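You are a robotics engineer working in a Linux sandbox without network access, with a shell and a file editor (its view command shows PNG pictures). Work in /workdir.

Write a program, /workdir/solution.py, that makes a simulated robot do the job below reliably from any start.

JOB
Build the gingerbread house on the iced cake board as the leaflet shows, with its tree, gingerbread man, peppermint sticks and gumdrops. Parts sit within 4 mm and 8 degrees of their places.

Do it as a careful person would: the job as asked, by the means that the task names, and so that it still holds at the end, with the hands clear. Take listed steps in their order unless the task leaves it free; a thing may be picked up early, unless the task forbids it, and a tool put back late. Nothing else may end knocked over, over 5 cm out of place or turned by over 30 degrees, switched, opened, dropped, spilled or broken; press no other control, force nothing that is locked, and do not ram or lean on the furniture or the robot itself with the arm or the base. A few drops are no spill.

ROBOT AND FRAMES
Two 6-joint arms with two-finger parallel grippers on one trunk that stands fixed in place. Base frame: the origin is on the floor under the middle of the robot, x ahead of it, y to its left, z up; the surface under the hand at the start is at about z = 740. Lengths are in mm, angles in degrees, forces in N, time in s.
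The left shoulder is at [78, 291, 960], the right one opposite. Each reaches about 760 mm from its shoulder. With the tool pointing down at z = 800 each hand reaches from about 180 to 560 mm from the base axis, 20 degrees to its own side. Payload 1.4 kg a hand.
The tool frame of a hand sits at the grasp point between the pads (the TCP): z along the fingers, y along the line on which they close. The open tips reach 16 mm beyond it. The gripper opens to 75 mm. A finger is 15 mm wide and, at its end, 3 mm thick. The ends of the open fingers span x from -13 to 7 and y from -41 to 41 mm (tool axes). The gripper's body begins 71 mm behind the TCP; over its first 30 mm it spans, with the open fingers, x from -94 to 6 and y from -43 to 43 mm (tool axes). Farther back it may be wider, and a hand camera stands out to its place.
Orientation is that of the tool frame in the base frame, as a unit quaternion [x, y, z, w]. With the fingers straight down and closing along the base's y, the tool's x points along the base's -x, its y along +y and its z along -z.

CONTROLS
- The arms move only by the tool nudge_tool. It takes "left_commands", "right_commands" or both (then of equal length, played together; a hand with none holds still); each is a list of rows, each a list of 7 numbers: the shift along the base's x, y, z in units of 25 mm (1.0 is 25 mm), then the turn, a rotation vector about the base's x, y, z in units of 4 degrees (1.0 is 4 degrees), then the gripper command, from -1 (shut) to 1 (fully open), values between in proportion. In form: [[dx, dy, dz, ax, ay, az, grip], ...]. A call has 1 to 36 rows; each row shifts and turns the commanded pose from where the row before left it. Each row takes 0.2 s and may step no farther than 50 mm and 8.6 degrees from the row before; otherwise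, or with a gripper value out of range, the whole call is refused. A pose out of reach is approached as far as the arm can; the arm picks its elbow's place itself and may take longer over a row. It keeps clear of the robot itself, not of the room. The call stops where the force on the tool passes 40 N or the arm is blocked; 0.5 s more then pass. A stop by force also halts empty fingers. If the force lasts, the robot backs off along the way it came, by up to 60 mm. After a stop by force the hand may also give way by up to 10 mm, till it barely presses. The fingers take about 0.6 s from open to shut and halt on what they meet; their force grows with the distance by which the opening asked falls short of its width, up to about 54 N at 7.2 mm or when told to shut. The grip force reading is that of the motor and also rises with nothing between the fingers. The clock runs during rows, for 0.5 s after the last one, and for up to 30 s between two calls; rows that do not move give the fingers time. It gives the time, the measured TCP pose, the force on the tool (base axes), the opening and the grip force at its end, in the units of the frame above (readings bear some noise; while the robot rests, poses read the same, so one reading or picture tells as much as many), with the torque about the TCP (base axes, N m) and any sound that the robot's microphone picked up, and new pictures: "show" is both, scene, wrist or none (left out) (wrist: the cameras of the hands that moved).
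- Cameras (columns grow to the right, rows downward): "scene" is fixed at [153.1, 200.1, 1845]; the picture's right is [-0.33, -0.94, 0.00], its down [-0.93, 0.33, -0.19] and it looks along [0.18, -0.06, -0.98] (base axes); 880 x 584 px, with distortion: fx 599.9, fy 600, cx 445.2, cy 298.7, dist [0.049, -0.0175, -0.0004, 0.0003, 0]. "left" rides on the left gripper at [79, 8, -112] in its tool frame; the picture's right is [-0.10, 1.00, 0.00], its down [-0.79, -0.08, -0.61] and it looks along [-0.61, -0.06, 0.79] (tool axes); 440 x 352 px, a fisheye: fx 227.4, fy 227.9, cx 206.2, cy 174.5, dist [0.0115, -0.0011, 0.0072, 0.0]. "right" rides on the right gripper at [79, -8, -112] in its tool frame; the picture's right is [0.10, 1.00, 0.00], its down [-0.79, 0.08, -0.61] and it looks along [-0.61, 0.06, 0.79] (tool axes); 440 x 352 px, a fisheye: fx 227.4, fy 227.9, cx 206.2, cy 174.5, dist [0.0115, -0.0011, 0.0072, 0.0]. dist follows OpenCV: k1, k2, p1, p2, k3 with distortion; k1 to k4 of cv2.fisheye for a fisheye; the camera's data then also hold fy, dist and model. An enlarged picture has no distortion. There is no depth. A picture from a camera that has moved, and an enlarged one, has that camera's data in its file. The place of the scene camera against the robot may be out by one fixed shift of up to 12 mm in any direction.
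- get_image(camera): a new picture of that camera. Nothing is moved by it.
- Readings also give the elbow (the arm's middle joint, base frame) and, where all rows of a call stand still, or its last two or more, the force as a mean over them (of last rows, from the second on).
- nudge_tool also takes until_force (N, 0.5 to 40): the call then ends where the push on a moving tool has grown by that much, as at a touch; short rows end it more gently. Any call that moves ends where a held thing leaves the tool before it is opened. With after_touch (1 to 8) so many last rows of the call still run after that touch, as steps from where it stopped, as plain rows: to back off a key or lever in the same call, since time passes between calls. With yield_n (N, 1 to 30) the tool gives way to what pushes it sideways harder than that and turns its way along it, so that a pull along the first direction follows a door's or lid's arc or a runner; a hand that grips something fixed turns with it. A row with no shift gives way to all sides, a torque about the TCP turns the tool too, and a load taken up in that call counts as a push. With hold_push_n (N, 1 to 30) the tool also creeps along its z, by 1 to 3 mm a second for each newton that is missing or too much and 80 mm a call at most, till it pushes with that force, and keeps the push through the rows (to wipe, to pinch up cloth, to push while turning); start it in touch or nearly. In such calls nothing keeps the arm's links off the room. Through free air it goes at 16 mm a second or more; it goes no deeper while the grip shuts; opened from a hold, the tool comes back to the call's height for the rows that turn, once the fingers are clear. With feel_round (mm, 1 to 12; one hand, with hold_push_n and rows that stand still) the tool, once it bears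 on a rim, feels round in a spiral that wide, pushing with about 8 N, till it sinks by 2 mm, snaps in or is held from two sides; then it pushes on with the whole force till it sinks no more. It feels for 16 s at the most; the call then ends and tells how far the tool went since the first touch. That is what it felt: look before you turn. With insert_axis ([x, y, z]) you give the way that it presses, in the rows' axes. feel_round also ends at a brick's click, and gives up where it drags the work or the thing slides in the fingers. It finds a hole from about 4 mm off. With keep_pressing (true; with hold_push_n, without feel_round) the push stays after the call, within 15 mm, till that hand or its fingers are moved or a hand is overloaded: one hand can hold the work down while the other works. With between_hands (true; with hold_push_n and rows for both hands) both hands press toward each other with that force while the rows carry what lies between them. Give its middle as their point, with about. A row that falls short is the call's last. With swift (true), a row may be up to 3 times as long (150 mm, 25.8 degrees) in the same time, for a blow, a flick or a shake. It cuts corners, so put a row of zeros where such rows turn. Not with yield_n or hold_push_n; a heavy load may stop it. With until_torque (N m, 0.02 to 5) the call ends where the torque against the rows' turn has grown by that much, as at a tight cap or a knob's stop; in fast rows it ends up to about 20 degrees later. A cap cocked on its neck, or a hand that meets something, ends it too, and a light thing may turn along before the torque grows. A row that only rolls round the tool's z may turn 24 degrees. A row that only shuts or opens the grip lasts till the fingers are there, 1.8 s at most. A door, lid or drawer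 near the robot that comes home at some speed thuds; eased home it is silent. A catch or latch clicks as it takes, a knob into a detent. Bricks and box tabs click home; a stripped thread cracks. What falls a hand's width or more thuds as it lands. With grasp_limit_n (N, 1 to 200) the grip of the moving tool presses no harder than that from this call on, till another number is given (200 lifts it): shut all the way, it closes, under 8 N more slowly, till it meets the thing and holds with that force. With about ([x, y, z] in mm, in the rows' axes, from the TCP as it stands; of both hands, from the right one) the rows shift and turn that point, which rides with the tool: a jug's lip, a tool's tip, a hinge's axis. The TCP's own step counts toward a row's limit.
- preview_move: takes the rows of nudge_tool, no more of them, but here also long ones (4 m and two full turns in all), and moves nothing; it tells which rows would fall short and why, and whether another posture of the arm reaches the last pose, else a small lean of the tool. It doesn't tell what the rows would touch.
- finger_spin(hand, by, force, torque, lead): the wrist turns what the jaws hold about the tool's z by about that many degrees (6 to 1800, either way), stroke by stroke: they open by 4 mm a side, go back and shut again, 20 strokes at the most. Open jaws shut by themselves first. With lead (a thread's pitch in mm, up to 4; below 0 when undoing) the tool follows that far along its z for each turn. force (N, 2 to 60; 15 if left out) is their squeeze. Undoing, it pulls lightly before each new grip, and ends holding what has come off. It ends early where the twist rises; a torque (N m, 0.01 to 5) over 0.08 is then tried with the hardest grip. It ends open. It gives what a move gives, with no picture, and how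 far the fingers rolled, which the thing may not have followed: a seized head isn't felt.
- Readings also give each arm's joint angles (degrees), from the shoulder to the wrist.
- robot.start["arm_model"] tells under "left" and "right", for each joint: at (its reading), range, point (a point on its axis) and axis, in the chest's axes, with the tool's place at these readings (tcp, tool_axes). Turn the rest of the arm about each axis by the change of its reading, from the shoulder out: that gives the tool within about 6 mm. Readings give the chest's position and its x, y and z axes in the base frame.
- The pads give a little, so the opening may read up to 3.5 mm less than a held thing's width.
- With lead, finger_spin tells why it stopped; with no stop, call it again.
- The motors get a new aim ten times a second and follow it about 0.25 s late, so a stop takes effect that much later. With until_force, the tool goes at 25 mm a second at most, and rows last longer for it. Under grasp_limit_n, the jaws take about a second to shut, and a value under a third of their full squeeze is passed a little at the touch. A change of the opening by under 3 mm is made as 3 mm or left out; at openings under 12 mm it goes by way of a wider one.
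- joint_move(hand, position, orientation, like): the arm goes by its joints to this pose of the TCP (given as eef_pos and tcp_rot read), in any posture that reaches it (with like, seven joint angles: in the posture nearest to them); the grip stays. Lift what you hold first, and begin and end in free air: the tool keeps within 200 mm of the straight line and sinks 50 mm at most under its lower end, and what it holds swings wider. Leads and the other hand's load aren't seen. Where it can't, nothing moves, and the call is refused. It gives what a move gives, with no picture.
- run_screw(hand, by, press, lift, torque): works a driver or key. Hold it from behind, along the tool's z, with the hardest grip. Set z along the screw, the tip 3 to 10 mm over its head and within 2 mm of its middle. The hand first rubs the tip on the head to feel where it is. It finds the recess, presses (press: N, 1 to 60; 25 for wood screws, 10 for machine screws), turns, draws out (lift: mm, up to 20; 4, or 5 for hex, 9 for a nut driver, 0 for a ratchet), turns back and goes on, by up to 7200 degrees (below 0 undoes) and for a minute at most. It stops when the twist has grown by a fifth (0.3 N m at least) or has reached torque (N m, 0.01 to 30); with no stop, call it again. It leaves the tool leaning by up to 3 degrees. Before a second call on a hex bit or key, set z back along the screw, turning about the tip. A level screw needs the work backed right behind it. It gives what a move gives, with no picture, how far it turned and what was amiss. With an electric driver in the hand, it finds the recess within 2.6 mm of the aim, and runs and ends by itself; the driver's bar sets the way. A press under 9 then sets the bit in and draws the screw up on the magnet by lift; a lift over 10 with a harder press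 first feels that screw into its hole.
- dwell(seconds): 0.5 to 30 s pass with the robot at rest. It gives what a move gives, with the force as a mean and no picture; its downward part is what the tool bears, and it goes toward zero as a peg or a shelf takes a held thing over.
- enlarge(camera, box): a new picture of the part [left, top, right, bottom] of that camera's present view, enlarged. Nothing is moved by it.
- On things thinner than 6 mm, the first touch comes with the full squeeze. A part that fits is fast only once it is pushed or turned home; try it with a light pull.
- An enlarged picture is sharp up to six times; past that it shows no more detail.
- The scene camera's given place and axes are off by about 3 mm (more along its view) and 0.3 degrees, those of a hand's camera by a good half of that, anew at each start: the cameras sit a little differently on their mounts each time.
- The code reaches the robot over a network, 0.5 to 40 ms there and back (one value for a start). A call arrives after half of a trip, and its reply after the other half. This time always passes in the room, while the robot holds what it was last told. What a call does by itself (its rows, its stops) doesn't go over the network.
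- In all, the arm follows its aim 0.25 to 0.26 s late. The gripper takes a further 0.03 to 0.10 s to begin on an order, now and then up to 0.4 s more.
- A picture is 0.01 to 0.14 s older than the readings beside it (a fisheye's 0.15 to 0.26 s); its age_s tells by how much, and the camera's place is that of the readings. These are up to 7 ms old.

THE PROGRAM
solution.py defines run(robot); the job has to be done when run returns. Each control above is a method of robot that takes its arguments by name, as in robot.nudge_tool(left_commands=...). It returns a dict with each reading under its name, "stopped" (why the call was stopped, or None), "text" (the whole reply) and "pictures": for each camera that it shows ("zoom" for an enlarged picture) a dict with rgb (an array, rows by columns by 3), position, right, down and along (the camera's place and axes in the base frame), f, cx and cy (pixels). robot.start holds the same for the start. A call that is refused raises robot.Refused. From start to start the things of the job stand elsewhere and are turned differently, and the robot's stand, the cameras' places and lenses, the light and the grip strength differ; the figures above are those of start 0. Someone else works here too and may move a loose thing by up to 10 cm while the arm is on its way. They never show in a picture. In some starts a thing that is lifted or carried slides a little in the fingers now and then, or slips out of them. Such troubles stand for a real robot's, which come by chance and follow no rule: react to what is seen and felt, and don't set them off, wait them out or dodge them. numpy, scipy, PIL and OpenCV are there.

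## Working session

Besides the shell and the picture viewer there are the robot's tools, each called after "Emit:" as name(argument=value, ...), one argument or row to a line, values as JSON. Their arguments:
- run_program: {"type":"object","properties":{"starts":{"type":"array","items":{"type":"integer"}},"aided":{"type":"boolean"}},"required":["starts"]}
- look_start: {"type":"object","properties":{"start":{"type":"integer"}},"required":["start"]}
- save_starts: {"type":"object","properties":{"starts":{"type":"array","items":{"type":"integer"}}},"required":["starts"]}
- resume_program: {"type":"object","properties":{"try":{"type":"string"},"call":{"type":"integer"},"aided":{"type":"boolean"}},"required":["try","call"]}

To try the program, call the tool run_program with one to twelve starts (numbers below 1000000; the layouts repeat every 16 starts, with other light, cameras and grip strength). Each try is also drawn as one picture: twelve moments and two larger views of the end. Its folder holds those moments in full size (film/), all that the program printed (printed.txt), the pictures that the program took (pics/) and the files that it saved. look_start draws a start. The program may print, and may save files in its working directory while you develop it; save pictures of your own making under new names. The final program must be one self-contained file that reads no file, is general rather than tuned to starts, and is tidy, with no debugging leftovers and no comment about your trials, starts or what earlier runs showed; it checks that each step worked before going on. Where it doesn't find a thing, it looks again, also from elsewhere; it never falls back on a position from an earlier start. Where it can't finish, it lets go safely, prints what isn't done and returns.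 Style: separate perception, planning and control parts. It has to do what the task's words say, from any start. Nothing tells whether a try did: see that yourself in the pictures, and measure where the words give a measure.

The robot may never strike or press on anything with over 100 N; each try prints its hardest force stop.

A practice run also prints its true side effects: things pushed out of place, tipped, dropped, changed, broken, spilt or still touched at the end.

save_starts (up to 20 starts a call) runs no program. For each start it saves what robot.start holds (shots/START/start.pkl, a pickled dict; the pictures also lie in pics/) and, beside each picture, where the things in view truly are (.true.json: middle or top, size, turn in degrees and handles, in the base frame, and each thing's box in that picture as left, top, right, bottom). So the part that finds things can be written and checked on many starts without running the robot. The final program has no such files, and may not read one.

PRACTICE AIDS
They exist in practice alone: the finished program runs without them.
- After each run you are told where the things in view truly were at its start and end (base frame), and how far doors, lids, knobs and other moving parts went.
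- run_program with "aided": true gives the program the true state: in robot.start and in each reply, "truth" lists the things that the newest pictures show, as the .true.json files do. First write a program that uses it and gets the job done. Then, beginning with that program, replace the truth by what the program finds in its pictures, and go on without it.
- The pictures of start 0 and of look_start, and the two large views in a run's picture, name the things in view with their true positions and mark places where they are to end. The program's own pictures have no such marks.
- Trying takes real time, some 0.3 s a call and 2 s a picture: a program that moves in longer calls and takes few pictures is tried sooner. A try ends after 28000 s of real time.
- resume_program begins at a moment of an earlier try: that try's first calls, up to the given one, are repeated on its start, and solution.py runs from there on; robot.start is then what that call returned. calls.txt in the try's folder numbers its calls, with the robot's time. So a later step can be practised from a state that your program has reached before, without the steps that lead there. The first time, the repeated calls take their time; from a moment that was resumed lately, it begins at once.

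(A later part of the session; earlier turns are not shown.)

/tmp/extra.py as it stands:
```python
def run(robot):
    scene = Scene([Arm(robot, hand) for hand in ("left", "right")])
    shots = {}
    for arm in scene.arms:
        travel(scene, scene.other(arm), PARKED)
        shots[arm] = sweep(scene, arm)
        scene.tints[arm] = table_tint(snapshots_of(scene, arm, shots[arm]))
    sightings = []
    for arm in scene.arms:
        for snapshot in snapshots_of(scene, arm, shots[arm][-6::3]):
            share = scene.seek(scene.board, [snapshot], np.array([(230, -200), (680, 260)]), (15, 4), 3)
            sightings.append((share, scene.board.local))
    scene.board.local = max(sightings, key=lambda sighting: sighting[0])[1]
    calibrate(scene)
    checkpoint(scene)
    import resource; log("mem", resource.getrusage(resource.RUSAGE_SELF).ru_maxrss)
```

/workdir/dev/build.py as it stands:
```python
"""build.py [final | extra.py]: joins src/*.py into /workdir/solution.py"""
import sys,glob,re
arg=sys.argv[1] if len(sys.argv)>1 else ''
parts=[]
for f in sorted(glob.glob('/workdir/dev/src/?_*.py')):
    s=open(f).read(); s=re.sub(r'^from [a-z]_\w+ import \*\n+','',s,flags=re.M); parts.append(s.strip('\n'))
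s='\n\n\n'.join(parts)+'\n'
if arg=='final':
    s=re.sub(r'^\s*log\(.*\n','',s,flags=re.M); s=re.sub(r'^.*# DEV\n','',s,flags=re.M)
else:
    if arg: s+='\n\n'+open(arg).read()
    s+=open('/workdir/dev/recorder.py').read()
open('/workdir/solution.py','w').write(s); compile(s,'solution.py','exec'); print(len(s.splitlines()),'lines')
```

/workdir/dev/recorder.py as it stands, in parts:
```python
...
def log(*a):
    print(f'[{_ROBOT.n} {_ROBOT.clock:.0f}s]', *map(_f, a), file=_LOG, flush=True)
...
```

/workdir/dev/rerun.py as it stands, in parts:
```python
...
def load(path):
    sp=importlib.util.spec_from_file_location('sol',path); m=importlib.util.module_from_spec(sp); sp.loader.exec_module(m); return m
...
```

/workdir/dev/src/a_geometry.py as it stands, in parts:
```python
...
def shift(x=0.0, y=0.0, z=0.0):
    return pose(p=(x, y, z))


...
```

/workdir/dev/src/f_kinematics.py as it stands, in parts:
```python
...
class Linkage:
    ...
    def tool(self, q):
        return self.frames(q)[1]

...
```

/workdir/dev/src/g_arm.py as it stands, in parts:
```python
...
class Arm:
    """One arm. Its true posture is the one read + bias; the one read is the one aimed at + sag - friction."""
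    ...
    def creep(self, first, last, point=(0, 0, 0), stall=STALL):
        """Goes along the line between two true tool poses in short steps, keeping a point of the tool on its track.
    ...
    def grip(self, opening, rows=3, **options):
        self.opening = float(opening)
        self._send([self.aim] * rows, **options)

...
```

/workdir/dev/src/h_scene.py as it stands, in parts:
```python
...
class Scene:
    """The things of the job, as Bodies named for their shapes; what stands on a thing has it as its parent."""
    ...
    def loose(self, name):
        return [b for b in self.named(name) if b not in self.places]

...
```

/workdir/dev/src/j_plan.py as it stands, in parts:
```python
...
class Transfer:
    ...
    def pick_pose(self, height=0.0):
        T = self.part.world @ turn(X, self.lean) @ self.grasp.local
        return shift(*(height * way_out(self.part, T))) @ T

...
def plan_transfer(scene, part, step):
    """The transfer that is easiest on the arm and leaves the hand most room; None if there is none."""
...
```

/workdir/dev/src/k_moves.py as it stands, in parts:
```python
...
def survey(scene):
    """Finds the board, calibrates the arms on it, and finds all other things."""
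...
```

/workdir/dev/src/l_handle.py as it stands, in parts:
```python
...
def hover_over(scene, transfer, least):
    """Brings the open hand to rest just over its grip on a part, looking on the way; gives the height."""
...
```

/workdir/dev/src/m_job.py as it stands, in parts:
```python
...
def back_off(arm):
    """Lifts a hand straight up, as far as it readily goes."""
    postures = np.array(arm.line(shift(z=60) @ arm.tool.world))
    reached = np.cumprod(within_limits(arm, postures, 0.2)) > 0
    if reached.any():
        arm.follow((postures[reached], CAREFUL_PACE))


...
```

```bash
cd /workdir/dev
./py - <<'E'
import pickle
R=pickle.load(open('/tmp/G.pkl','rb'))
for run in sorted({r[0] for r in R}):
    print(run,[f"{r[1]} {r[3]:.1f} a{r[4]:.1f} L{r[5]:.0f}={r[7]:.1f}/{r[8]:.0f}" for r in [r for r in R if r[0]==run and r[1]!='C'][:3]+[r for r in R if r[0]==run and r[1]=='C'][:3]])
E
cat > /tmp/exp.py <<'E'
def _onto(scene, part):
    step = [s for g in _leaflet_() for s in g if s.name == "stick"][0]
    transfer = plan_transfer(scene, part, step)
    arm = transfer.arm
    height = hover_over(scene, transfer, 0.4)
    arm.creep(transfer.pick_pose(height), transfer.pick_pose())
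    return arm
_leaflet_ = leaflet
def run(robot):
    scene = Scene([Arm(robot, h) for h in ("left", "right")]); survey(scene)
    for part, limit in zip(scene.loose("stick"), (10, 14)):
        try:
            arm = _onto(scene, part)
            g0, t0 = arm.gap, robot.clock
            arm.grip(7.0, 3, grasp_limit_n=limit); out = [g0, limit, (arm.gap, arm.squeeze, robot.clock - t0)]
            for i in range(3):
                if i == 1: arm.creep(arm.tool.world, shift(z=3) @ arm.tool.world)
                else: arm.grip(7.0, 3)
                out.append((arm.gap, arm.squeeze))
            log("G", *out)
        except Trouble as t: log("TROUBLE", t)
        with suppress(Trouble): arm.grip(22, 1)
        with suppress(Trouble): back_off(arm)
E
./py build.py /tmp/exp.py
```

```text
55 ['A 16.5 a0.0 L9=8.3/17', 'A 16.2 a0.0 L10=8.1/18', 'B 14.1 a9.0 L20=8.1/20', 'C 16.0 a0.0 L10=7.7/20', 'C 14.7 a0.0 L10=6.4/28', 'C 15.5 a0.0 L10=6.6/20']
72 ['A 15.0 a0.0 L6=9.1/6', 'A 12.9 a0.0 L9=7.3/26', 'B 15.4 a6.5 L200=8.0/7']
76 ['A 17.7 a0.0 L3=8.6/17', 'A 13.5 a0.0 L8=8.1/24', 'B 21.1 a6.5 L20=9.9/0']
78 ['A 14.3 a0.0 L6=7.3/40', 'A 21.1 a0.0 L8=7.8/8', 'B 15.6 a9.0 L20=11.7/0']
80 ['A 12.5 a0.0 L8=7.7/24', 'A 14.7 a0.0 L6=6.6/9', 'B 16.7 a9.0 L10=10.4/0', 'C 14.3 a0.0 L10=8.5/20', 'C 15.5 a0.0 L10=9.0/11', 'C 16.0 a0.0 L10=8.1/23']
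82 ['A 12.9 a0.0 L8=9.1/7', 'A 18.1 a0.0 L9=6.2/40', 'B 17.2 a9.0 L10=11.2/0', 'C 14.0 a0.0 L10=7.4/47', 'C 14.8 a0.0 L10=6.0/37', 'C 15.9 a0.0 L10=5.4/59']
87 ['A 14.5 a0.0 L3=6.9/39', 'A 13.8 a0.0 L12=6.9/7', 'B 16.8 a9.0 L10=14.0/0', 'C 15.4 a0.0 L10=7.6/22', 'C 14.5 a0.0 L10=8.3/7', 'C 16.1 a0.0 L10=7.6/18']
89 ['A 15.9 a0.0 L10=7.8/21', 'A 19.6 a0.0 L3=7.0/50', 'B 14.1 a8.4 L200=8.1/0', 'C 14.8 a0.0 L10=8.9/8', 'C 15.2 a0.0 L10=7.4/44', 'C 15.9 a0.0 L10=5.2/9']
2872 lines
```

Emit:
run_program(
  starts=[80,82,87,89,55,76,72,78,69,92],
  aided=true,
)

```text
start 80: the program ran to its end; ended at 202 s after 111 calls; force stops 0; side effects: none; picture: runs/052_start80/film.png
truly, at the start (base frame, mm): iced cake board middle [421.0, 13.0, 752.0], turned 173.0 degrees; gingerbread wall middle [360.0, 250.0, 779.0], turned -95.0 degrees; doorway gable middle [463.0, 241.0, 801.0], turned -95.0 degrees; tree half middle [487.0, 419.0, 789.0], turned -97.0 degrees; gingerbread roof middle [351.0, -426.0, 752.0], turned -160.0 degrees; gingerbread wall middle [411.0, 246.0, 779.0], turned -95.0 degrees; window gable middle [515.0, 237.0, 801.0], turned -95.0 degrees; tree half middle [539.0, 412.0, 789.0], turned -97.0 degrees; gingerbread roof middle [395.0, -206.0, 752.0], turned 1.0 degrees; gingerbread door cookie middle [384.0, 432.0, 773.0], turned -97.0 degrees; gingerbread man middle [436.0, 426.0, 778.0], turned -97.0 degrees; gingerbread chimney middle [479.0, -453.0, 763.0], turned -34.0 degrees; peppermint stick middle [478.0, -202.0, 775.0], turned -91.0 degrees; peppermint stick middle [478.0, -242.0, 775.0], turned -91.0 degrees; red gumdrop middle [288.0, -185.0, 750.0], turned -28.0 degrees; green gumdrop middle [467.0,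 -304.0, 750.0], turned -119.0 degrees
truly, at the end (base frame, mm): iced cake board middle [421.0, 13.0, 752.0], turned 173.0 degrees; gingerbread wall middle [360.0, 250.0, 779.0], turned -95.0 degrees; doorway gable middle [463.0, 241.0, 801.0], turned -95.0 degrees; tree half middle [487.0, 419.0, 789.0], turned -97.0 degrees; gingerbread roof middle [351.0, -426.0, 752.0], turned -160.0 degrees; gingerbread wall middle [411.0, 246.0, 779.0], turned -95.0 degrees; window gable middle [515.0, 237.0, 801.0], turned -95.0 degrees; tree half middle [539.0, 412.0, 789.0], turned -97.0 degrees; gingerbread roof middle [395.0, -206.0, 752.0], turned 1.0 degrees; gingerbread door cookie middle [384.0, 432.0, 773.0], turned -97.0 degrees; gingerbread man middle [436.0, 426.0, 778.0], turned -97.0 degrees; gingerbread chimney middle [479.0, -453.0, 763.0], turned -34.0 degrees; peppermint stick middle [476.0, -202.0, 775.0], turned -92.0 degrees; peppermint stick middle [476.0, -242.0, 775.0], turned -90.0 degrees; red gumdrop middle [288.0, -185.0, 750.0], turned -28.0 degrees; green gumdrop middle [467.0, -304.0, 750.0], turned -119.0 degrees

start 82: the program ran to its end; ended at 213 s after 110 calls; force stops 0; side effects: none; picture: runs/052_start82/film.png
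truly, at the start (base frame, mm): iced cake board middle [460.0, 23.0, 752.0], turned 4.0 degrees; gingerbread wall middle [389.0, 242.0, 779.0], turned -92.0 degrees; doorway gable middle [492.0, 238.0, 801.0], turned -92.0 degrees; tree half middle [513.0, 378.0, 789.0], turned -97.0 degrees; gingerbread roof middle [377.0, -241.0, 752.0], turned -19.0 degrees; gingerbread wall middle [441.0, 240.0, 779.0], turned -92.0 degrees; window gable middle [544.0, 236.0, 801.0], turned -92.0 degrees; tree half middle [564.0, 372.0, 789.0], turned -97.0 degrees; gingerbread roof middle [496.0, -276.0, 752.0], turned -1.0 degrees; gingerbread door cookie middle [409.0, 390.0, 773.0], turned -97.0 degrees; gingerbread man middle [461.0, 384.0, 778.0], turned -97.0 degrees; gingerbread chimney middle [432.0, -455.0, 763.0], turned -170.0 degrees; peppermint stick middle [603.0, -210.0, 775.0], turned -122.0 degrees; peppermint stick middle [582.0, -245.0, 775.0], turned -122.0 degrees; red gumdrop middle [583.0, -318.0, 750.0], turned -6.0 degrees; green gumdrop middle [449.0, -126.0, 750.0], turned 146.0 degrees
truly, at the end (base frame, mm): iced cake board middle [460.0, 23.0, 752.0], turned 4.0 degrees; gingerbread wall middle [389.0, 242.0, 779.0], turned -92.0 degrees; doorway gable middle [492.0, 238.0, 801.0], turned -92.0 degrees; tree half middle [513.0, 378.0, 789.0], turned -97.0 degrees; gingerbread roof middle [377.0, -241.0, 752.0], turned -19.0 degrees; gingerbread wall middle [441.0, 240.0, 779.0], turned -92.0 degrees; window gable middle [544.0, 236.0, 801.0], turned -92.0 degrees; tree half middle [564.0, 372.0, 789.0], turned -97.0 degrees; gingerbread roof middle [496.0, -276.0, 752.0], turned -1.0 degrees; gingerbread door cookie middle [409.0, 390.0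, 773.0], turned -97.0 degrees; gingerbread man middle [461.0, 384.0, 778.0], turned -97.0 degrees; gingerbread chimney middle [432.0, -455.0, 763.0], turned -170.0 degrees; peppermint stick middle [602.0, -211.0, 775.0], turned -124.0 degrees; peppermint stick middle [580.0, -246.0, 775.0], turned -120.0 degrees; red gumdrop middle [583.0, -318.0, 750.0], turned -6.0 degrees; green gumdrop middle [449.0, -126.0, 750.0], turned 146.0 degrees

start 87: the program ran to its end; ended at 201 s after 110 calls; force stops 0; side effects: none; picture: runs/052_start87/film.png
truly, at the start (base frame, mm): iced cake board middle [498.0, -6.0, 752.0], turned -86.0 degrees; gingerbread wall middle [378.0, 252.0, 779.0], turned -91.0 degrees; doorway gable middle [482.0, 251.0, 801.0], turned -91.0 degrees; tree half middle [542.0, 425.0, 789.0], turned -90.0 degrees; gingerbread roof middle [397.0, -452.0, 752.0], turned -179.0 degrees; gingerbread wall middle [430.0, 251.0, 779.0], turned -91.0 degrees; window gable middle [534.0, 250.0, 801.0], turned -91.0 degrees; tree half middle [594.0, 425.0, 789.0], turned -90.0 degrees; gingerbread roof middle [451.0, -231.0, 752.0], turned 1.0 degrees; gingerbread door cookie middle [438.0, 424.0, 773.0], turned -90.0 degrees; gingerbread man middle [490.0, 424.0, 778.0], turned -90.0 degrees; gingerbread chimney middle [591.0, -425.0, 763.0], turned -7.0 degrees; peppermint stick middle [544.0, -187.0, 775.0], turned -102.0 degrees; peppermint stick middle [535.0, -226.0, 775.0], turned -102.0 degrees; red gumdrop middle [630.0, -324.0, 750.0], turned -72.0 degrees; green gumdrop middle [606.0, -222.0, 750.0], turned 71.0 degrees
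truly, at the end (base frame, mm): iced cake board middle [498.0, -6.0, 752.0], turned -86.0 degrees; gingerbread wall middle [378.0, 252.0, 779.0], turned -91.0 degrees; doorway gable middle [482.0, 251.0, 801.0], turned -91.0 degrees; tree half middle [542.0, 425.0, 789.0], turned -90.0 degrees; gingerbread roof middle [397.0, -452.0, 752.0], turned -179.0 degrees; gingerbread wall middle [430.0, 251.0, 779.0], turned -91.0 degrees; window gable middle [534.0, 250.0, 801.0], turned -91.0 degrees; tree half middle [594.0, 425.0, 789.0], turned -90.0 degrees; gingerbread roof middle [451.0, -231.0, 752.0], turned 1.0 degrees; gingerbread door cookie middle [438.0, 424.0, 773.0], turned -90.0 degrees; gingerbread man middle [490.0, 424.0, 778.0], turned -90.0 degrees; gingerbread chimney middle [591.0, -425.0, 763.0], turned -7.0 degrees; peppermint stick middle [544.0, -187.0, 775.0], turned -102.0 degrees; peppermint stick middle [536.0, -227.0, 775.0], turned -102.0 degrees; red gumdrop middle [630.0, -324.0, 750.0], turned -72.0 degrees; green gumdrop middle [606.0, -222.0, 750.0], turned 71.0 degrees

start 89: the program ran to its end; ended at 223 s after 122 calls; force stops 0; side effects: ginger stick0 broken; picture: runs/052_start89/film.png
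truly, at the start (base frame, mm): iced cake board middle [415.0, -12.0, 752.0], turned -3.0 degrees; gingerbread wall middle [314.0, 256.0, 779.0], turned -90.0 degrees; doorway gable middle [418.0, 255.0, 801.0], turned -90.0 degrees; tree half middle [411.0, 423.0, 789.0], turned -96.0 degrees; gingerbread roof middle [310.0, -224.0, 752.0], turned -8.0 degrees; gingerbread wall middle [366.0, 255.0, 779.0], turned -90.0 degrees; window gable middle [470.0, 255.0, 801.0], turned -90.0 degrees; tree half middle [463.0, 418.0, 789.0], turned -96.0 degrees; gingerbread roof middle [424.0, -212.0, 752.0], turned 3.0 degrees; gingerbread door cookie middle [308.0, 433.0, 773.0], turned -96.0 degrees; gingerbread man middle [360.0, 428.0, 778.0], turned -96.0 degrees; gingerbread chimney middle [517.0, -424.0, 763.0], turned -160.0 degrees; peppermint stick middle [580.0, -261.0, 775.0], turned -85.0 degrees; peppermint stick middle [583.0, -301.0, 775.0], turned -85.0 degrees; red gumdrop middle [464.0, -402.0, 750.0], turned -82.0 degrees; green gumdrop middle [503.0, -224.0, 750.0], turned 8.0 degrees
truly, at the end (base frame, mm): iced cake board middle [415.0, -12.0, 752.0], turned -3.0 degrees; gingerbread wall middle [314.0, 256.0, 779.0], turned -90.0 degrees; doorway gable middle [418.0, 255.0, 801.0], turned -90.0 degrees; tree half middle [411.0, 423.0, 789.0], turned -96.0 degrees; gingerbread roof middle [310.0, -224.0, 752.0], turned -8.0 degrees; gingerbread wall middle [366.0, 255.0, 779.0], turned -90.0 degrees; window gable middle [470.0, 255.0, 801.0], turned -90.0 degrees; tree half middle [463.0, 418.0, 789.0], turned -96.0 degrees; gingerbread roof middle [424.0, -212.0, 752.0], turned 3.0 degrees; gingerbread door cookie middle [308.0, 433.0,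 773.0], turned -96.0 degrees; gingerbread man middle [360.0, 428.0, 778.0], turned -96.0 degrees; gingerbread chimney middle [517.0, -424.0, 763.0], turned -160.0 degrees; peppermint stick middle [582.0, -261.0, 775.0], turned -86.0 degrees; peppermint stick middle [583.0, -300.0, 775.0], turned -84.0 degrees; red gumdrop middle [464.0, -402.0, 750.0], turned -82.0 degrees; green gumdrop middle [503.0, -224.0, 750.0], turned 8.0 degrees

start 55: the program ran to its end; ended at 202 s after 110 calls; force stops 0; side effects: none; picture: runs/052_start55/film.png
truly, at the start (base frame, mm): iced cake board middle [498.0, -6.0, 752.0], turned -86.0 degrees; gingerbread wall middle [378.0, 252.0, 779.0], turned -91.0 degrees; doorway gable middle [482.0, 251.0, 801.0], turned -91.0 degrees; tree half middle [542.0, 425.0, 789.0], turned -90.0 degrees; gingerbread roof middle [397.0, -452.0, 752.0], turned -179.0 degrees; gingerbread wall middle [430.0, 251.0, 779.0], turned -91.0 degrees; window gable middle [534.0, 250.0, 801.0], turned -91.0 degrees; tree half middle [594.0, 425.0, 789.0], turned -90.0 degrees; gingerbread roof middle [451.0, -231.0, 752.0], turned 1.0 degrees; gingerbread door cookie middle [438.0, 424.0, 773.0], turned -90.0 degrees; gingerbread man middle [490.0, 424.0, 778.0], turned -90.0 degrees; gingerbread chimney middle [591.0, -425.0, 763.0], turned -7.0 degrees; peppermint stick middle [544.0, -187.0, 775.0], turned -102.0 degrees; peppermint stick middle [535.0, -226.0, 775.0], turned -102.0 degrees; red gumdrop middle [630.0, -324.0, 750.0], turned -72.0 degrees; green gumdrop middle [606.0, -222.0, 750.0], turned 71.0 degrees
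truly, at the end (base frame, mm): iced cake board middle [498.0, -6.0, 752.0], turned -86.0 degrees; gingerbread wall middle [378.0, 252.0, 779.0], turned -91.0 degrees; doorway gable middle [482.0, 251.0, 801.0], turned -91.0 degrees; tree half middle [542.0, 425.0, 789.0], turned -90.0 degrees; gingerbread roof middle [397.0, -452.0, 752.0], turned -179.0 degrees; gingerbread wall middle [430.0, 251.0, 779.0], turned -91.0 degrees; window gable middle [534.0, 250.0, 801.0], turned -91.0 degrees; tree half middle [594.0, 425.0, 789.0], turned -90.0 degrees; gingerbread roof middle [451.0, -231.0, 752.0], turned 1.0 degrees; gingerbread door cookie middle [438.0, 424.0, 773.0], turned -90.0 degrees; gingerbread man middle [490.0, 424.0, 778.0], turned -90.0 degrees; gingerbread chimney middle [591.0, -425.0, 763.0], turned -7.0 degrees; peppermint stick middle [544.0, -188.0, 775.0], turned -101.0 degrees; peppermint stick middle [535.0, -226.0, 775.0], turned -102.0 degrees; red gumdrop middle [630.0, -324.0, 750.0], turned -72.0 degrees; green gumdrop middle [606.0, -222.0, 750.0], turned 71.0 degrees

start 76: the program ran to its end; ended at 203 s after 110 calls; force stops 0; side effects: none; picture: runs/052_start76/film.png
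truly, at the start (base frame, mm): iced cake board middle [509.0, -12.0, 752.0], turned -88.0 degrees; gingerbread wall middle [369.0, 243.0, 779.0], turned -96.0 degrees; doorway gable middle [473.0, 231.0, 801.0], turned -96.0 degrees; tree half middle [481.0, 415.0, 789.0], turned -78.0 degrees; gingerbread roof middle [362.0, -255.0, 752.0], turned 10.0 degrees; gingerbread wall middle [421.0, 237.0, 779.0], turned -96.0 degrees; window gable middle [524.0, 226.0, 801.0], turned -96.0 degrees; tree half middle [532.0, 426.0, 789.0], turned -78.0 degrees; gingerbread roof middle [521.0, -241.0, 752.0], turned 0.0 degrees; gingerbread door cookie middle [379.0, 394.0, 773.0], turned -78.0 degrees; gingerbread man middle [430.0, 405.0, 778.0], turned -78.0 degrees; gingerbread chimney middle [570.0, -416.0, 763.0], turned 87.0 degrees; peppermint stick middle [616.0, -217.0, 775.0], turned -71.0 degrees; peppermint stick middle [629.0, -255.0, 775.0], turned -71.0 degrees; red gumdrop middle [390.0, -381.0, 750.0], turned -85.0 degrees; green gumdrop middle [467.0, -387.0, 750.0], turned 79.0 degrees
truly, at the end (base frame, mm): iced cake board middle [509.0, -12.0, 752.0], turned -88.0 degrees; gingerbread wall middle [369.0, 243.0, 779.0], turned -96.0 degrees; doorway gable middle [473.0, 231.0, 801.0], turned -96.0 degrees; tree half middle [481.0, 415.0, 789.0], turned -78.0 degrees; gingerbread roof middle [362.0, -255.0, 752.0], turned 10.0 degrees; gingerbread wall middle [421.0, 237.0, 779.0], turned -96.0 degrees; window gable middle [524.0, 226.0, 801.0], turned -96.0 degrees; tree half middle [532.0, 426.0, 789.0], turned -78.0 degrees; gingerbread roof middle [521.0, -241.0, 752.0], turned 0.0 degrees; gingerbread door cookie middle [379.0, 394.0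, 773.0], turned -78.0 degrees; gingerbread man middle [430.0, 405.0, 778.0], turned -78.0 degrees; gingerbread chimney middle [570.0, -416.0, 763.0], turned 87.0 degrees; peppermint stick middle [616.0, -218.0, 775.0], turned -71.0 degrees; peppermint stick middle [629.0, -255.0, 775.0], turned -71.0 degrees; red gumdrop middle [390.0, -381.0, 750.0], turned -85.0 degrees; green gumdrop middle [467.0, -387.0, 750.0], turned 79.0 degrees

start 72: the program ran to its end; ended at 195 s after 110 calls; force stops 0; side effects: none; picture: runs/052_start72/film.png
truly, at the start (base frame, mm): iced cake board middle [475.0, 57.0, 752.0], turned -83.0 degrees; gingerbread wall middle [289.0, 300.0, 779.0], turned -88.0 degrees; doorway gable middle [393.0, 304.0, 801.0], turned -88.0 degrees; tree half middle [453.0, 462.0, 789.0], turned -81.0 degrees; gingerbread roof middle [334.0, -385.0, 752.0], turned -74.0 degrees; gingerbread wall middle [341.0, 302.0, 779.0], turned -88.0 degrees; window gable middle [445.0, 306.0, 801.0], turned -88.0 degrees; tree half middle [504.0, 470.0, 789.0], turned -81.0 degrees; gingerbread roof middle [361.0, -184.0, 752.0], turned -25.0 degrees; gingerbread door cookie middle [350.0, 445.0, 773.0], turned -81.0 degrees; gingerbread man middle [402.0, 453.0, 778.0], turned -81.0 degrees; gingerbread chimney middle [494.0, -429.0, 763.0], turned 134.0 degrees; peppermint stick middle [487.0, -195.0, 775.0], turned -98.0 degrees; peppermint stick middle [482.0, -235.0, 775.0], turned -98.0 degrees; red gumdrop middle [470.0, -301.0, 750.0], turned 57.0 degrees; green gumdrop middle [553.0, -253.0, 750.0], turned -32.0 degrees
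truly, at the end (base frame, mm): iced cake board middle [475.0, 57.0, 752.0], turned -83.0 degrees; gingerbread wall middle [289.0, 300.0, 779.0], turned -88.0 degrees; doorway gable middle [393.0, 304.0, 801.0], turned -88.0 degrees; tree half middle [453.0, 462.0, 789.0], turned -81.0 degrees; gingerbread roof middle [334.0, -385.0, 752.0], turned -74.0 degrees; gingerbread wall middle [341.0, 302.0, 779.0], turned -88.0 degrees; window gable middle [445.0, 306.0, 801.0], turned -88.0 degrees; tree half middle [504.0, 470.0, 789.0], turned -81.0 degrees; gingerbread roof middle [361.0, -184.0, 752.0], turned -25.0 degrees; gingerbread door cookie middle [350.0, 445.0, 773.0], turned -81.0 degrees; gingerbread man middle [402.0, 453.0, 778.0], turned -81.0 degrees; gingerbread chimney middle [494.0, -429.0, 763.0], turned 134.0 degrees; peppermint stick middle [486.0, -195.0, 775.0], turned -98.0 degrees; peppermint stick middle [481.0, -234.0, 775.0], turned -98.0 degrees; red gumdrop middle [470.0, -301.0, 750.0], turned 57.0 degrees; green gumdrop middle [553.0, -253.0, 750.0], turned -32.0 degrees

start 78: the program ran to its end; ended at 217 s after 124 calls; force stops 0; side effects: none; picture: runs/052_start78/film.png
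truly, at the start (base frame, mm): iced cake board middle [479.0, 54.0, 752.0], turned -98.0 degrees; gingerbread wall middle [307.0, 290.0, 779.0], turned -90.0 degrees; doorway gable middle [411.0, 290.0, 801.0], turned -90.0 degrees; tree half middle [437.0, 478.0, 789.0], turned -88.0 degrees; gingerbread roof middle [326.0, -285.0, 752.0], turned -7.0 degrees; gingerbread wall middle [359.0, 290.0, 779.0], turned -90.0 degrees; window gable middle [463.0, 290.0, 801.0], turned -90.0 degrees; tree half middle [489.0, 480.0, 789.0], turned -88.0 degrees; gingerbread roof middle [468.0, -183.0, 752.0], turned 6.0 degrees; gingerbread door cookie middle [333.0, 475.0, 773.0], turned -88.0 degrees; gingerbread man middle [385.0, 476.0, 778.0], turned -88.0 degrees; gingerbread chimney middle [429.0, -335.0, 763.0], turned 54.0 degrees; peppermint stick middle [580.0, -168.0, 775.0], turned -105.0 degrees; peppermint stick middle [570.0, -207.0, 775.0], turned -105.0 degrees; red gumdrop middle [374.0, -151.0, 750.0], turned 134.0 degrees; green gumdrop middle [303.0, -167.0, 750.0], turned 35.0 degrees
truly, at the end (base frame, mm): iced cake board middle [479.0, 54.0, 752.0], turned -98.0 degrees; gingerbread wall middle [307.0, 290.0, 779.0], turned -90.0 degrees; doorway gable middle [411.0, 290.0, 801.0], turned -90.0 degrees; tree half middle [437.0, 478.0, 789.0], turned -88.0 degrees; gingerbread roof middle [326.0, -285.0, 752.0], turned -7.0 degrees; gingerbread wall middle [359.0, 290.0, 779.0], turned -90.0 degrees; window gable middle [463.0, 290.0, 801.0], turned -90.0 degrees; tree half middle [489.0, 480.0, 789.0], turned -88.0 degrees; gingerbread roof middle [468.0, -183.0, 752.0], turned 6.0 degrees; gingerbread door cookie middle [333.0, 475.0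, 773.0], turned -88.0 degrees; gingerbread man middle [385.0, 476.0, 778.0], turned -88.0 degrees; gingerbread chimney middle [429.0, -335.0, 763.0], turned 54.0 degrees; peppermint stick middle [580.0, -167.0, 775.0], turned -105.0 degrees; peppermint stick middle [570.0, -206.0, 775.0], turned -104.0 degrees; red gumdrop middle [374.0, -151.0, 750.0], turned 134.0 degrees; green gumdrop middle [303.0, -167.0, 750.0], turned 35.0 degrees

start 69: the program ran to its end; ended at 261 s after 132 calls; force stops 0; side effects: none; picture: runs/052_start69/film.png
truly, at the start (base frame, mm): iced cake board middle [357.0, 11.0, 752.0], turned -95.0 degrees; gingerbread wall middle [207.0, 240.0, 779.0], turned -90.0 degrees; doorway gable middle [311.0, 240.0, 801.0], turned -90.0 degrees; tree half middle [347.0, 400.0, 789.0], turned -117.0 degrees; gingerbread roof middle [244.0, -274.0, 752.0], turned -1.0 degrees; gingerbread wall middle [259.0, 240.0, 779.0], turned -90.0 degrees; window gable middle [363.0, 240.0, 801.0], turned -90.0 degrees; tree half middle [393.0, 376.0, 789.0], turned -117.0 degrees; gingerbread roof middle [363.0, -267.0, 752.0], turned -4.0 degrees; gingerbread door cookie middle [255.0, 448.0, 773.0], turned -117.0 degrees; gingerbread man middle [301.0, 424.0, 778.0], turned -117.0 degrees; gingerbread chimney middle [466.0, -346.0, 763.0], turned 35.0 degrees; peppermint stick middle [473.0, -213.0, 775.0], turned -77.0 degrees; peppermint stick middle [482.0, -252.0, 775.0], turned -77.0 degrees; red gumdrop middle [478.0, -455.0, 750.0], turned 166.0 degrees; green gumdrop middle [329.0, -444.0, 750.0], turned 172.0 degrees
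truly, at the end (base frame, mm): iced cake board middle [357.0, 11.0, 752.0], turned -95.0 degrees; gingerbread wall middle [207.0, 240.0, 779.0], turned -90.0 degrees; doorway gable middle [311.0, 240.0, 801.0], turned -90.0 degrees; tree half middle [347.0, 400.0, 789.0], turned -117.0 degrees; gingerbread roof middle [244.0, -274.0, 752.0], turned -1.0 degrees; gingerbread wall middle [259.0, 240.0, 779.0], turned -90.0 degrees; window gable middle [363.0, 240.0, 801.0], turned -90.0 degrees; tree half middle [393.0, 376.0, 789.0], turned -117.0 degrees; gingerbread roof middle [363.0, -267.0, 752.0], turned -4.0 degrees; gingerbread door cookie middle [255.0, 448.0, 773.0], turned -117.0 degrees; gingerbread man middle [301.0, 424.0, 778.0], turned -117.0 degrees; gingerbread chimney middle [466.0, -346.0, 763.0], turned 35.0 degrees; peppermint stick middle [473.0, -213.0, 775.0], turned -78.0 degrees; peppermint stick middle [482.0, -252.0, 775.0], turned -77.0 degrees; red gumdrop middle [478.0, -455.0, 750.0], turned 166.0 degrees; green gumdrop middle [329.0, -444.0, 750.0], turned 172.0 degrees

start 92: the program ran to its end; ended at 198 s after 109 calls; force stops 0; side effects: none; picture: runs/052_start92/film.png
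truly, at the start (base frame, mm): iced cake board middle [509.0, -12.0, 752.0], turned -88.0 degrees; gingerbread wall middle [369.0, 243.0, 779.0], turned -96.0 degrees; doorway gable middle [473.0, 231.0, 801.0], turned -96.0 degrees; tree half middle [481.0, 415.0, 789.0], turned -78.0 degrees; gingerbread roof middle [362.0, -255.0, 752.0], turned 10.0 degrees; gingerbread wall middle [421.0, 237.0, 779.0], turned -96.0 degrees; window gable middle [524.0, 226.0, 801.0], turned -96.0 degrees; tree half middle [532.0, 426.0, 789.0], turned -78.0 degrees; gingerbread roof middle [521.0, -241.0, 752.0], turned 0.0 degrees; gingerbread door cookie middle [379.0, 394.0, 773.0], turned -78.0 degrees; gingerbread man middle [430.0, 405.0, 778.0], turned -78.0 degrees; gingerbread chimney middle [570.0, -416.0, 763.0], turned 87.0 degrees; peppermint stick middle [616.0, -217.0, 775.0], turned -71.0 degrees; peppermint stick middle [629.0, -255.0, 775.0], turned -71.0 degrees; red gumdrop middle [390.0, -381.0, 750.0], turned -85.0 degrees; green gumdrop middle [467.0, -387.0, 750.0], turned 79.0 degrees
truly, at the end (base frame, mm): iced cake board middle [509.0, -12.0, 752.0], turned -88.0 degrees; gingerbread wall middle [369.0, 243.0, 779.0], turned -96.0 degrees; doorway gable middle [473.0, 231.0, 801.0], turned -96.0 degrees; tree half middle [481.0, 415.0, 789.0], turned -78.0 degrees; gingerbread roof middle [362.0, -255.0, 752.0], turned 10.0 degrees; gingerbread wall middle [421.0, 237.0, 779.0], turned -96.0 degrees; window gable middle [524.0, 226.0, 801.0], turned -96.0 degrees; tree half middle [532.0, 426.0, 789.0], turned -78.0 degrees; gingerbread roof middle [521.0, -241.0, 752.0], turned 0.0 degrees; gingerbread door cookie middle [379.0, 394.0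, 773.0], turned -78.0 degrees; gingerbread man middle [430.0, 405.0, 778.0], turned -78.0 degrees; gingerbread chimney middle [570.0, -416.0, 763.0], turned 87.0 degrees; peppermint stick middle [616.0, -217.0, 775.0], turned -71.0 degrees; peppermint stick middle [629.0, -255.0, 775.0], turned -72.0 degrees; red gumdrop middle [390.0, -381.0, 750.0], turned -85.0 degrees; green gumdrop middle [467.0, -387.0, 750.0], turned 79.0 degrees
```

```bash
cd /workdir/runs; for r in 052_*; do grep -E " G |TROUBLE" $r/log.txt | sed "s/^/${r: -2} /" | sed 's/\[[0-9]* [0-9]*s\]//'; done
```

```text
55  G 30.50 10 (7.60,22.50,2.30) (7.60,22.50) (7.60,22.30) (7.60,22.30)
55  G 29.50 14 (9.00,8.40,2.40) (9.00,9.00) (9.00,8.90) (9.00,8.70)
69  G 29.60 10 (8.90,9.00,2.30) (8.90,9.80) (8.90,9.80) (8.90,9.30)
69  TROUBLE stopped in row 3 (right hand): the held thing left the tool; the commanded pose is now the measured one
72  G 30.10 10 (9.10,6.40,2.30) (9.10,6.60) (9.10,5.40) (9.10,6.40)
72  G 30.10 14 (7.30,26.00,2.50) (7.30,26.10) (7.30,26.10) (7.30,25.60)
76  G 30.70 10 (8.80,7.90,2.50) (8.80,8.10) (8.80,8.70) (8.80,8.40)
76  G 29.90 14 (7.80,22.80,2.40) (7.80,22.70) (7.80,23.20) (7.80,22.40)
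78  G 30.40 10 (8.10,26.20,2.40) (8.10,26.20) (8.10,26.30) (8.10,26.20)
78  G 29.90 14 (7.50,25.90,2.30) (7.30,25.80) (7.30,25.00) (7.30,25.30)
80  G 30.40 10 (8.80,10.00,2.50) (8.70,10.90) (8.70,10.30) (8.70,10.80)
80  G 29.70 14 (9.90,0.10,2.80) (8.80,12.50) (8.80,12.00) (8.80,12.20)
82  G 29.90 10 (9.10,7.50,2.40) (9.10,7.40) (9.10,7.80) (9.10,7.10)
82  G 30.10 14 (7.30,27.10,2.30) (7.30,27.20) (7.30,27.30) (7.30,26.80)
87  G 30.40 10 (8.70,11.90,2.80) (8.70,11.60) (8.70,11.30) (8.70,10.90)
87  G 29.70 14 (9.00,9.60,2.30) (9.00,9.40) (9.00,9.50) (9.00,9.20)
89  TROUBLE stopped in row 3 (right hand): the held thing left the tool; the commanded pose is now the measured one
89  G 30.30 14 (8.50,17.80,2.50) (8.50,17.10) (8.50,17.10) (8.50,17.50)
92  G 29.70 10 (9.10,7.00,2.30) (9.10,6.50) (9.10,6.50) (9.10,6.90)
92  G 30.10 14 (7.30,25.00,2.60) (7.30,24.80) (7.30,25.10) (7.30,25.30)
```

```bash
cd /workdir/dev
cat plan2.py; cat src/f_kinematics.py | sed -n 1,86p; cat src/i_space.py | sed -n 1,191p
```

```text
from plan_test import *
for s in map(int,sys.argv[1:]):
    S=truth_scene(s); t0=time.time(); r=whole(S); print(s,f'{time.time()-t0:.0f}s',S.board.local[:2,3].round(),round(yaw_of(S.board.local)),r[2],flush=True)
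from e_search import *

# ======================================================================================
# Kinematics
# ======================================================================================


def rotations(axis, angles):
    c, s = np.cos(angles), np.sin(angles)
    i, j = (axis + 1) % 3, (axis + 2) % 3
    R = np.zeros(np.shape(angles) + (3, 3))
    R[..., axis, axis], R[..., i, i], R[..., j, j], R[..., j, i], R[..., i, j] = 1, c, c, s, -s
    return R


class Linkage:
    """One arm: a turning base, three pitch joints, a side joint and a roll. Angles in radians."""

    JOINTS = [0, 1, 3, 4, 5, 6]

    def __init__(self, start, hand):
        model = start["arm_model"][hand]
        self.side = 1.0 if hand == "left" else -1.0
        self.limits = np.radians(np.array(model["range"])[self.JOINTS])
        at = np.radians(np.array(model["at"])[self.JOINTS])
        points, axes = (np.array(model[k])[self.JOINTS] for k in ("point", "axis"))
        wrist = points[4] + axes[4] * ((points[5] - points[4]) @ axes[4])
        self.base = np.r_[points[0, :2], points[1, 2]] + np.round(start["chest position"])
        self.neck = np.linalg.norm((points[1] - points[0])[:2])
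        self.lengths = np.linalg.norm(np.diff([*points[1:4], wrist], axis=0), axis=1)
        self.crook = at[1] + at[2] - np.arccos((points[3, 2] - points[2, 2]) / self.lengths[1])
        self.wrist_to_tcp = np.array(model["tool_axes"]) @ (np.array(model["tcp"]) - wrist)

    def frames(self, q):
        """The shoulder, elbow, pitch and wrist points, and the pose of the tool, for one or many postures."""
        q = np.asarray(q, float)
        swing = rotations(2, -self.side * q[..., 0])
        pitches = q[..., 1], q[..., 1] + q[..., 2] - self.crook, q[..., 1:4].sum(axis=-1)
        points = [self.base + swing[..., 0] * self.neck]
        for length, pitch in zip(self.lengths, pitches):
            points.append(points[-1] + length * (swing @ rotations(1, pitch))[..., 2])
        R = swing @ rotations(1, pitches[2]) @ rotations(0, self.side * (np.pi / 2 - q[..., 4])) \
            @ rotations(2, -self.side * q[..., 5])
        T = np.zeros(q.shape[:-1] + (4, 4))
        T[..., :3, :3], T[..., :3, 3], T[..., 3, 3] = R, points[-1] + R @ self.wrist_to_tcp, 1
        return np.stack(points, axis=-2), T

    def tool(self, q):
        return self.frames(q)[1]

    def posture(self, T):
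        """Joint angles for one or many tool poses, elbow up; nan where out of reach."""
        R = T[..., :3, :3]
        wrist = T[..., :3, 3] - R @ self.wrist_to_tcp - self.base
        heading = np.arctan2(wrist[..., 1], wrist[..., 0])
        local = rotations(2, -heading) @ R
        pitch = np.arctan2(local[..., 0, 2], local[..., 2, 2]) % (2 * np.pi)
        lean = -np.arcsin(np.clip(local[..., 1, 2], -1, 1))
        roll = np.arctan2(local[..., 1, 0], local[..., 1, 1])
        upper, fore, last = self.lengths
        out = np.hypot(wrist[..., 0], wrist[..., 1]) - self.neck - last * np.sin(pitch)
        up = wrist[..., 2] - last * np.cos(pitch)
        cosine = (out ** 2 + up ** 2 - upper ** 2 - fore ** 2) / (2 * upper * fore)
        bend = np.arccos(np.where(np.abs(cosine) <= 1, cosine, np.nan))
        shoulder = np.arctan2(out, up) - np.arctan2(fore * np.sin(bend), upper + fore * np.cos(bend))
        elbow = bend + self.crook
        return np.stack([-self.side * heading, shoulder, elbow, pitch - shoulder - elbow,
                         np.pi / 2 - self.side * lean, -self.side * roll], axis=-1)

    def slopes(self, q):
        """The tool's pose, and its motion (in its own axes) with each joint."""
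        T = self.tool(q + np.vstack([np.zeros(6), 1e-5 * np.eye(6)]))
        D = inverse(T[0]) @ T[1:]
        return T[0], np.c_[D[:, :3, 3], D[:, 2, 1], D[:, 0, 2], D[:, 1, 0]].T / 1e-5

    def nearest(self, T, q):
        """The posture near q that brings the tool to T, or as close to it as the arm reaches."""
        exact = self.posture(T)
        if np.all(np.isfinite(exact)) and exact[2] - self.crook > 0.15:
            return exact
        scale = np.array([1, 1, 1, 200, 200, 200])
        for _ in range(6):
            now, J = self.slopes(q)
            J, miss = J * scale[:, None], pose_twist(inverse(now) @ T) * scale
            q = q + np.linalg.solve(J.T @ J + 400 * np.eye(6), J.T @ miss)
        return q
from h_scene import *

# ======================================================================================
# Planning: free space, routes and viewpoints
# ======================================================================================

BACKDROP_TOP = 1030.0
LIMIT_MARGIN = np.radians([3, 3, 6, 2, 4, 7])
FAR, ARMS_APART, WRIST_BULGE = 60.0, 46.0, 28.0
GENTLE_SLOPE, STEEP_SLOPE = 0.25, 0.6
TUCKED = np.radians([0, -25, 100, 83, 90, 0])


def carried(T, points):
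    """Points of the tool's frame under each of many tool poses."""
    return points @ T[:, :3, :3].transpose(0, 2, 1) + T[:, None, :3, 3]


def arm_balls(arm, postures, gap):
    """Centres (for each posture) and radii of the balls that fill a hand and then the arm's links."""
    joints, T = arm.linkage.frames(postures)
    hand = hand_balls(gap)
    links = [np.linspace(joints[:, i], joints[:, i + 1], count, axis=1) for i, count in enumerate((8, 8, 3))]
    return np.concatenate([carried(T, hand[:, :3]), *links], axis=1), np.r_[hand[:, 3], np.full(19, 42.0)]


def bulk(arm, postures, gap):
    """Centres and radii of the few large balls by which the arms keep clear of each other."""
    centres, radii = arm_balls(arm, postures, gap)
    tips = carried(arm.linkage.tool(postures), np.array([(0, 0, 0), (-25, 0, -35)]))
    return np.concatenate([centres[:, radii > 15], tips], axis=1), np.r_[radii[radii > 15], gap / 2 + 12, gap / 2 + 18]


def off_mount(points):
    """How far points, given in its frame, are from the plate that carries the arms."""
    return np.linalg.norm(np.maximum(np.maximum(MOUNT_LOW - points, points - MOUNT_HIGH), 0), axis=-1)


def within_limits(arm, postures, share=1.0):
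    low, high = arm.limits.T
    with np.errstate(invalid="ignore"):
        return np.all((postures > low + share * LIMIT_MARGIN) & (postures < high - share * LIMIT_MARGIN), axis=-1)


class Space:
    """The room that one arm has among the things, the table, the backdrop and the robot itself."""

    def __init__(self, scene, arm, without=(), other_postures=None):
        self.scene, self.arm = scene, arm
        things = [b for b in scene.unseen or scene.things if b not in without and arm.tool not in b.chain()]
        self.tree = cKDTree(np.vstack([np.zeros(3), *(apply(b.world, surface(b.mesh, 4.0)[0]) for b in things)]))
        other = scene.other(arm)
        self.others = np.array([(*other.linkage.base, 60)])
        for posture in [other.posture] if other_postures is None else other_postures:
            centres, radii = bulk(other, posture[None], other.gap)
            self.others = np.vstack([self.others, np.c_[centres[0], radii]])

    def things_at(self, centres):
        return np.minimum(self.tree.query(centres, distance_upper_bound=FAR + 42)[0], centres[..., 2] - TABLE_Z)

    def room_at(self, centres):
        x, y, z = np.moveaxis(centres, -1, 0)
        backdrop = np.maximum(self.scene.backdrop(y, z) - x, z - BACKDROP_TOP)
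        return np.minimum(backdrop, off_mount(apply(inverse(self.scene.mount.world), centres)))

    def allowed(self, postures, gap):
        """How far each posture is from where the robot, going by its own readings, stops short of its plate."""
        centres, radii = arm_balls(self.arm, postures - self.arm.bias, gap)
        return np.min(off_mount(centres) - radii - WRIST_BULGE * (np.arange(len(radii)) >= len(radii) - 3), axis=1)

    def robot_at(self, centres):
        return np.min(np.linalg.norm(centres[..., None, :] - self.others[:, :3], axis=-1) - self.others[:, 3], axis=-1)

    def apart(self, postures, gap):
        """How much farther from the other arm each posture is than the robot insists on."""
        centres, radii = bulk(self.arm, postures, gap)
        return np.min(self.robot_at(centres) - radii, axis=1) - ARMS_APART

    def clearances(self, postures, gap, load):
        """For each posture, the least distances to the things, to the room and to the robot itself."""
        postures = np.reshape(postures, (-1, 6))
        if not np.all(np.isfinite(postures)):
            return np.full((len(postures), 3), -FAR)
        centres, radii = arm_balls(self.arm, postures, gap)
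        hand, upper_arm = slice(0, -19), slice(-19, -11)
        large = radii > 7
        trunk = np.concatenate([centres[:, upper_arm], np.tile(self.arm.linkage.base - 55 * Z, (len(centres), 1, 1))], 1)
        own = np.linalg.norm(centres[:, hand][:, large[hand], None] - trunk[:, None], axis=-1).min(axis=-1) - 42
        found = [self.things_at(centres) - radii, np.c_[self.room_at(centres) - radii, 2 * self.allowed(postures, gap)],
                 np.c_[self.apart(postures, gap), own - radii[hand][large[hand]]]]
        if load is not None:
            points = carried(self.arm.linkage.tool(postures), load)
            found = map(np.hstack, zip(found, (self.things_at(points), self.room_at(points), self.robot_at(points[:, ::8]) - 12)))
        return np.minimum(np.transpose([distances.min(axis=1) for distances in found]), FAR)

    def clearance(self, postures, gap, load=None):
        """The least distance to anything, for each posture; load is points in the tool's frame."""
        return self.clearances(postures, gap, load).min(axis=1)

    def is_open(self, first, last, gap, load, margin, slope):
        """Whether the joints can go straight from one posture to another; from a tight end the way has to widen by the slope."""
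        count = int(np.max(np.abs(last - first) * (550, 550, 450, 300, 200, 130)) / 10) + 2
        postures = np.linspace(first, last, count)
        tips = self.arm.linkage.tool(postures)[:, :3, 3]
        ends, slopes = self.clearances([first, last], gap, load) - 2, (slope, GENTLE_SLOPE, GENTLE_SLOPE)
        least = np.min([ends[i] + np.outer(np.linalg.norm(tips - tips[i], axis=1), slopes) for i in (0, -1)], axis=0)
        return all(np.all(self.clearances(postures[k::5], gap, load) >= np.minimum(least[k::5], margin))
                   for k in (2, 4, 1, 3, 0) if k < count)

    def route(self, first, last, gap, load, margin, slope):
        """Postures to pass between two postures, or None; it rises over things, or draws the arm in."""
        def escapes(posture):
            T = self.arm.linkage.tool(posture)
            raised = [self.arm.linkage.posture(shift(z=h) @ T) for h in (35, 80, 130)]
            raised += [self.arm.linkage.posture(T @ shift(z=-70))]
            raised += [posture - np.radians([0, a, b, 0, 0, 0]) for a, b in ((8, 0), (16, 0), (20, -8), (28, 0))]
            tucked = np.r_[posture[0], TUCKED[1:4], posture[4:]]
            ways = [[]] + [[q] for q in raised if within_limits(self.arm, q)]
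            return ways + [way + [tucked] for way in ways]

        @lru_cache(maxsize=None)
        def open_leg(a, b):
            return self.is_open(np.array(a), np.array(b), gap, load, margin, slope)

        ways = [[first, *a, *b[::-1], last] for a in escapes(first) for b in escapes(last)]
        for way in sorted(ways, key=lambda w: np.sum(np.abs(np.diff(w, axis=0))[:, :4].max(axis=1) + 0.1)):
            stops = way[1:-1]
            if np.all(self.clearance(stops, gap, load) >= margin) if stops else True:
                if all(open_leg(tuple(a), tuple(b)) for a, b in zip(way, way[1:])):
                    return stops
        return None


def viewpoints(arm, target, distances, elevations, rolls=(0,), row=80):
    """Postures, with their camera poses, that show the target in the clear upper half of the picture."""
    heading = np.degrees(np.arctan2(*(target - arm.linkage.base)[1::-1]))
    aside = turn(X, np.degrees((row - arm.lens.centre[1]) / arm.lens.f[1]))
    cameras = np.array([shift(*target) @ turn(Z, heading + azimuth + 90) @ turn(X, 90 + elevation) @ turn(Z, roll)
                        @ shift(z=-distance) @ aside for azimuth, elevation, distance, roll
                        in product(range(-120, 121, 20), elevations, distances, rolls)])
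    postures = arm.linkage.posture(cameras @ inverse(arm.camera.local))
    good = within_limits(arm, postures)
    return postures[good], cameras[good]


def away_from(arm, postures, eyes):
    """Those of the postures in which the camera is well away from each of these places."""
    return [q for q in postures if all(np.linalg.norm((arm.linkage.tool(q) @ arm.camera.local)[:3, 3] - eye) > 100 for eye in eyes)]


def load_of(arm):
    """Points of the part that an arm holds, in the tool's frame."""
    return apply(arm.held.local, surface(arm.held.mesh, 8.0)[0]) if arm.held else None


def spread_out(postures, count):
    """So many postures that differ most from each other, in an order that makes a short tour."""
    scaled = postures * (1, 1, 1, 1, 1, 0.6)
    chosen = [int(np.argmin(np.linalg.norm(scaled - scaled.mean(axis=0), axis=1)))]
    while len(chosen) < min(count, len(postures)):
        chosen.append(int(np.linalg.norm(scaled[:, None] - scaled[chosen], axis=2).min(axis=1).argmax()))
    tour = [chosen.pop(0)]
    while chosen:
        tour.append(chosen.pop(int(np.abs(scaled[chosen] - scaled[tour[-1]]).max(axis=1).argmin())))
    return postures[tour]


def watching_postures(scene, arm, points, normals, lowest=0.0, other_postures=None, count=14):
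    """Postures from which an arm's camera shows much of a surface, the best first; long normals count for more."""
    middle = points.mean(axis=0)
    nearest = max(210, 2.2 * np.linalg.norm(points - middle, axis=1).max())
    postures, cameras = viewpoints(arm, middle, nearest + np.array([0, 60, 120, 190]), (20, 30, 40, 50, 62, 75), (-35, 0, 35))
    postures, cameras = np.vstack([postures, arm.posture]), np.concatenate([cameras, arm.camera.world[None]])
    eyes = cameras[:, :3, 3]
    facing = np.maximum(unit(eyes - middle) @ normals.T, 0)
    pixels = arm.lens.pixels(np.einsum("nji,nj->ni", cameras[:, :3, :3], middle - eyes))
    framed = np.all(np.abs(pixels - (arm.lens.centre[0], 80)) < (120, 45), axis=1)
    framed &= arm.linkage.tool(postures)[:, 2, 3] > lowest
    ease = framed * (1 - 0.08 * np.abs(postures - arm.posture).max(axis=1)) / np.sqrt(np.linalg.norm(eyes - middle, axis=1))
    ease[-1] *= 1.25
    space, found, tried = Space(scene, arm, other_postures=other_postures), [], []
    bodies = [b for b in scene.near(middle) if b not in arm.parts]
    for i in np.argsort(-ease * facing.mean(axis=1)):
        if len(found) == count or ease[i] <= 0:
            break
        if all(np.linalg.norm(eyes[i] - eyes[k]) > 60 for k in tried) and space.clearance(postures[i], arm.gap)[0] > 25:
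            shown = Sight(Body("camera", cameras[i]), bodies).shows(points)
            tried.append(i)
            if np.sum(facing[i] * shown) > 0.15 * np.sum(facing[i]):
                found.append((ease[i] * np.mean(facing[i] * shown), i))
    return [postures[i] for _, i in sorted(found, reverse=True)]
```

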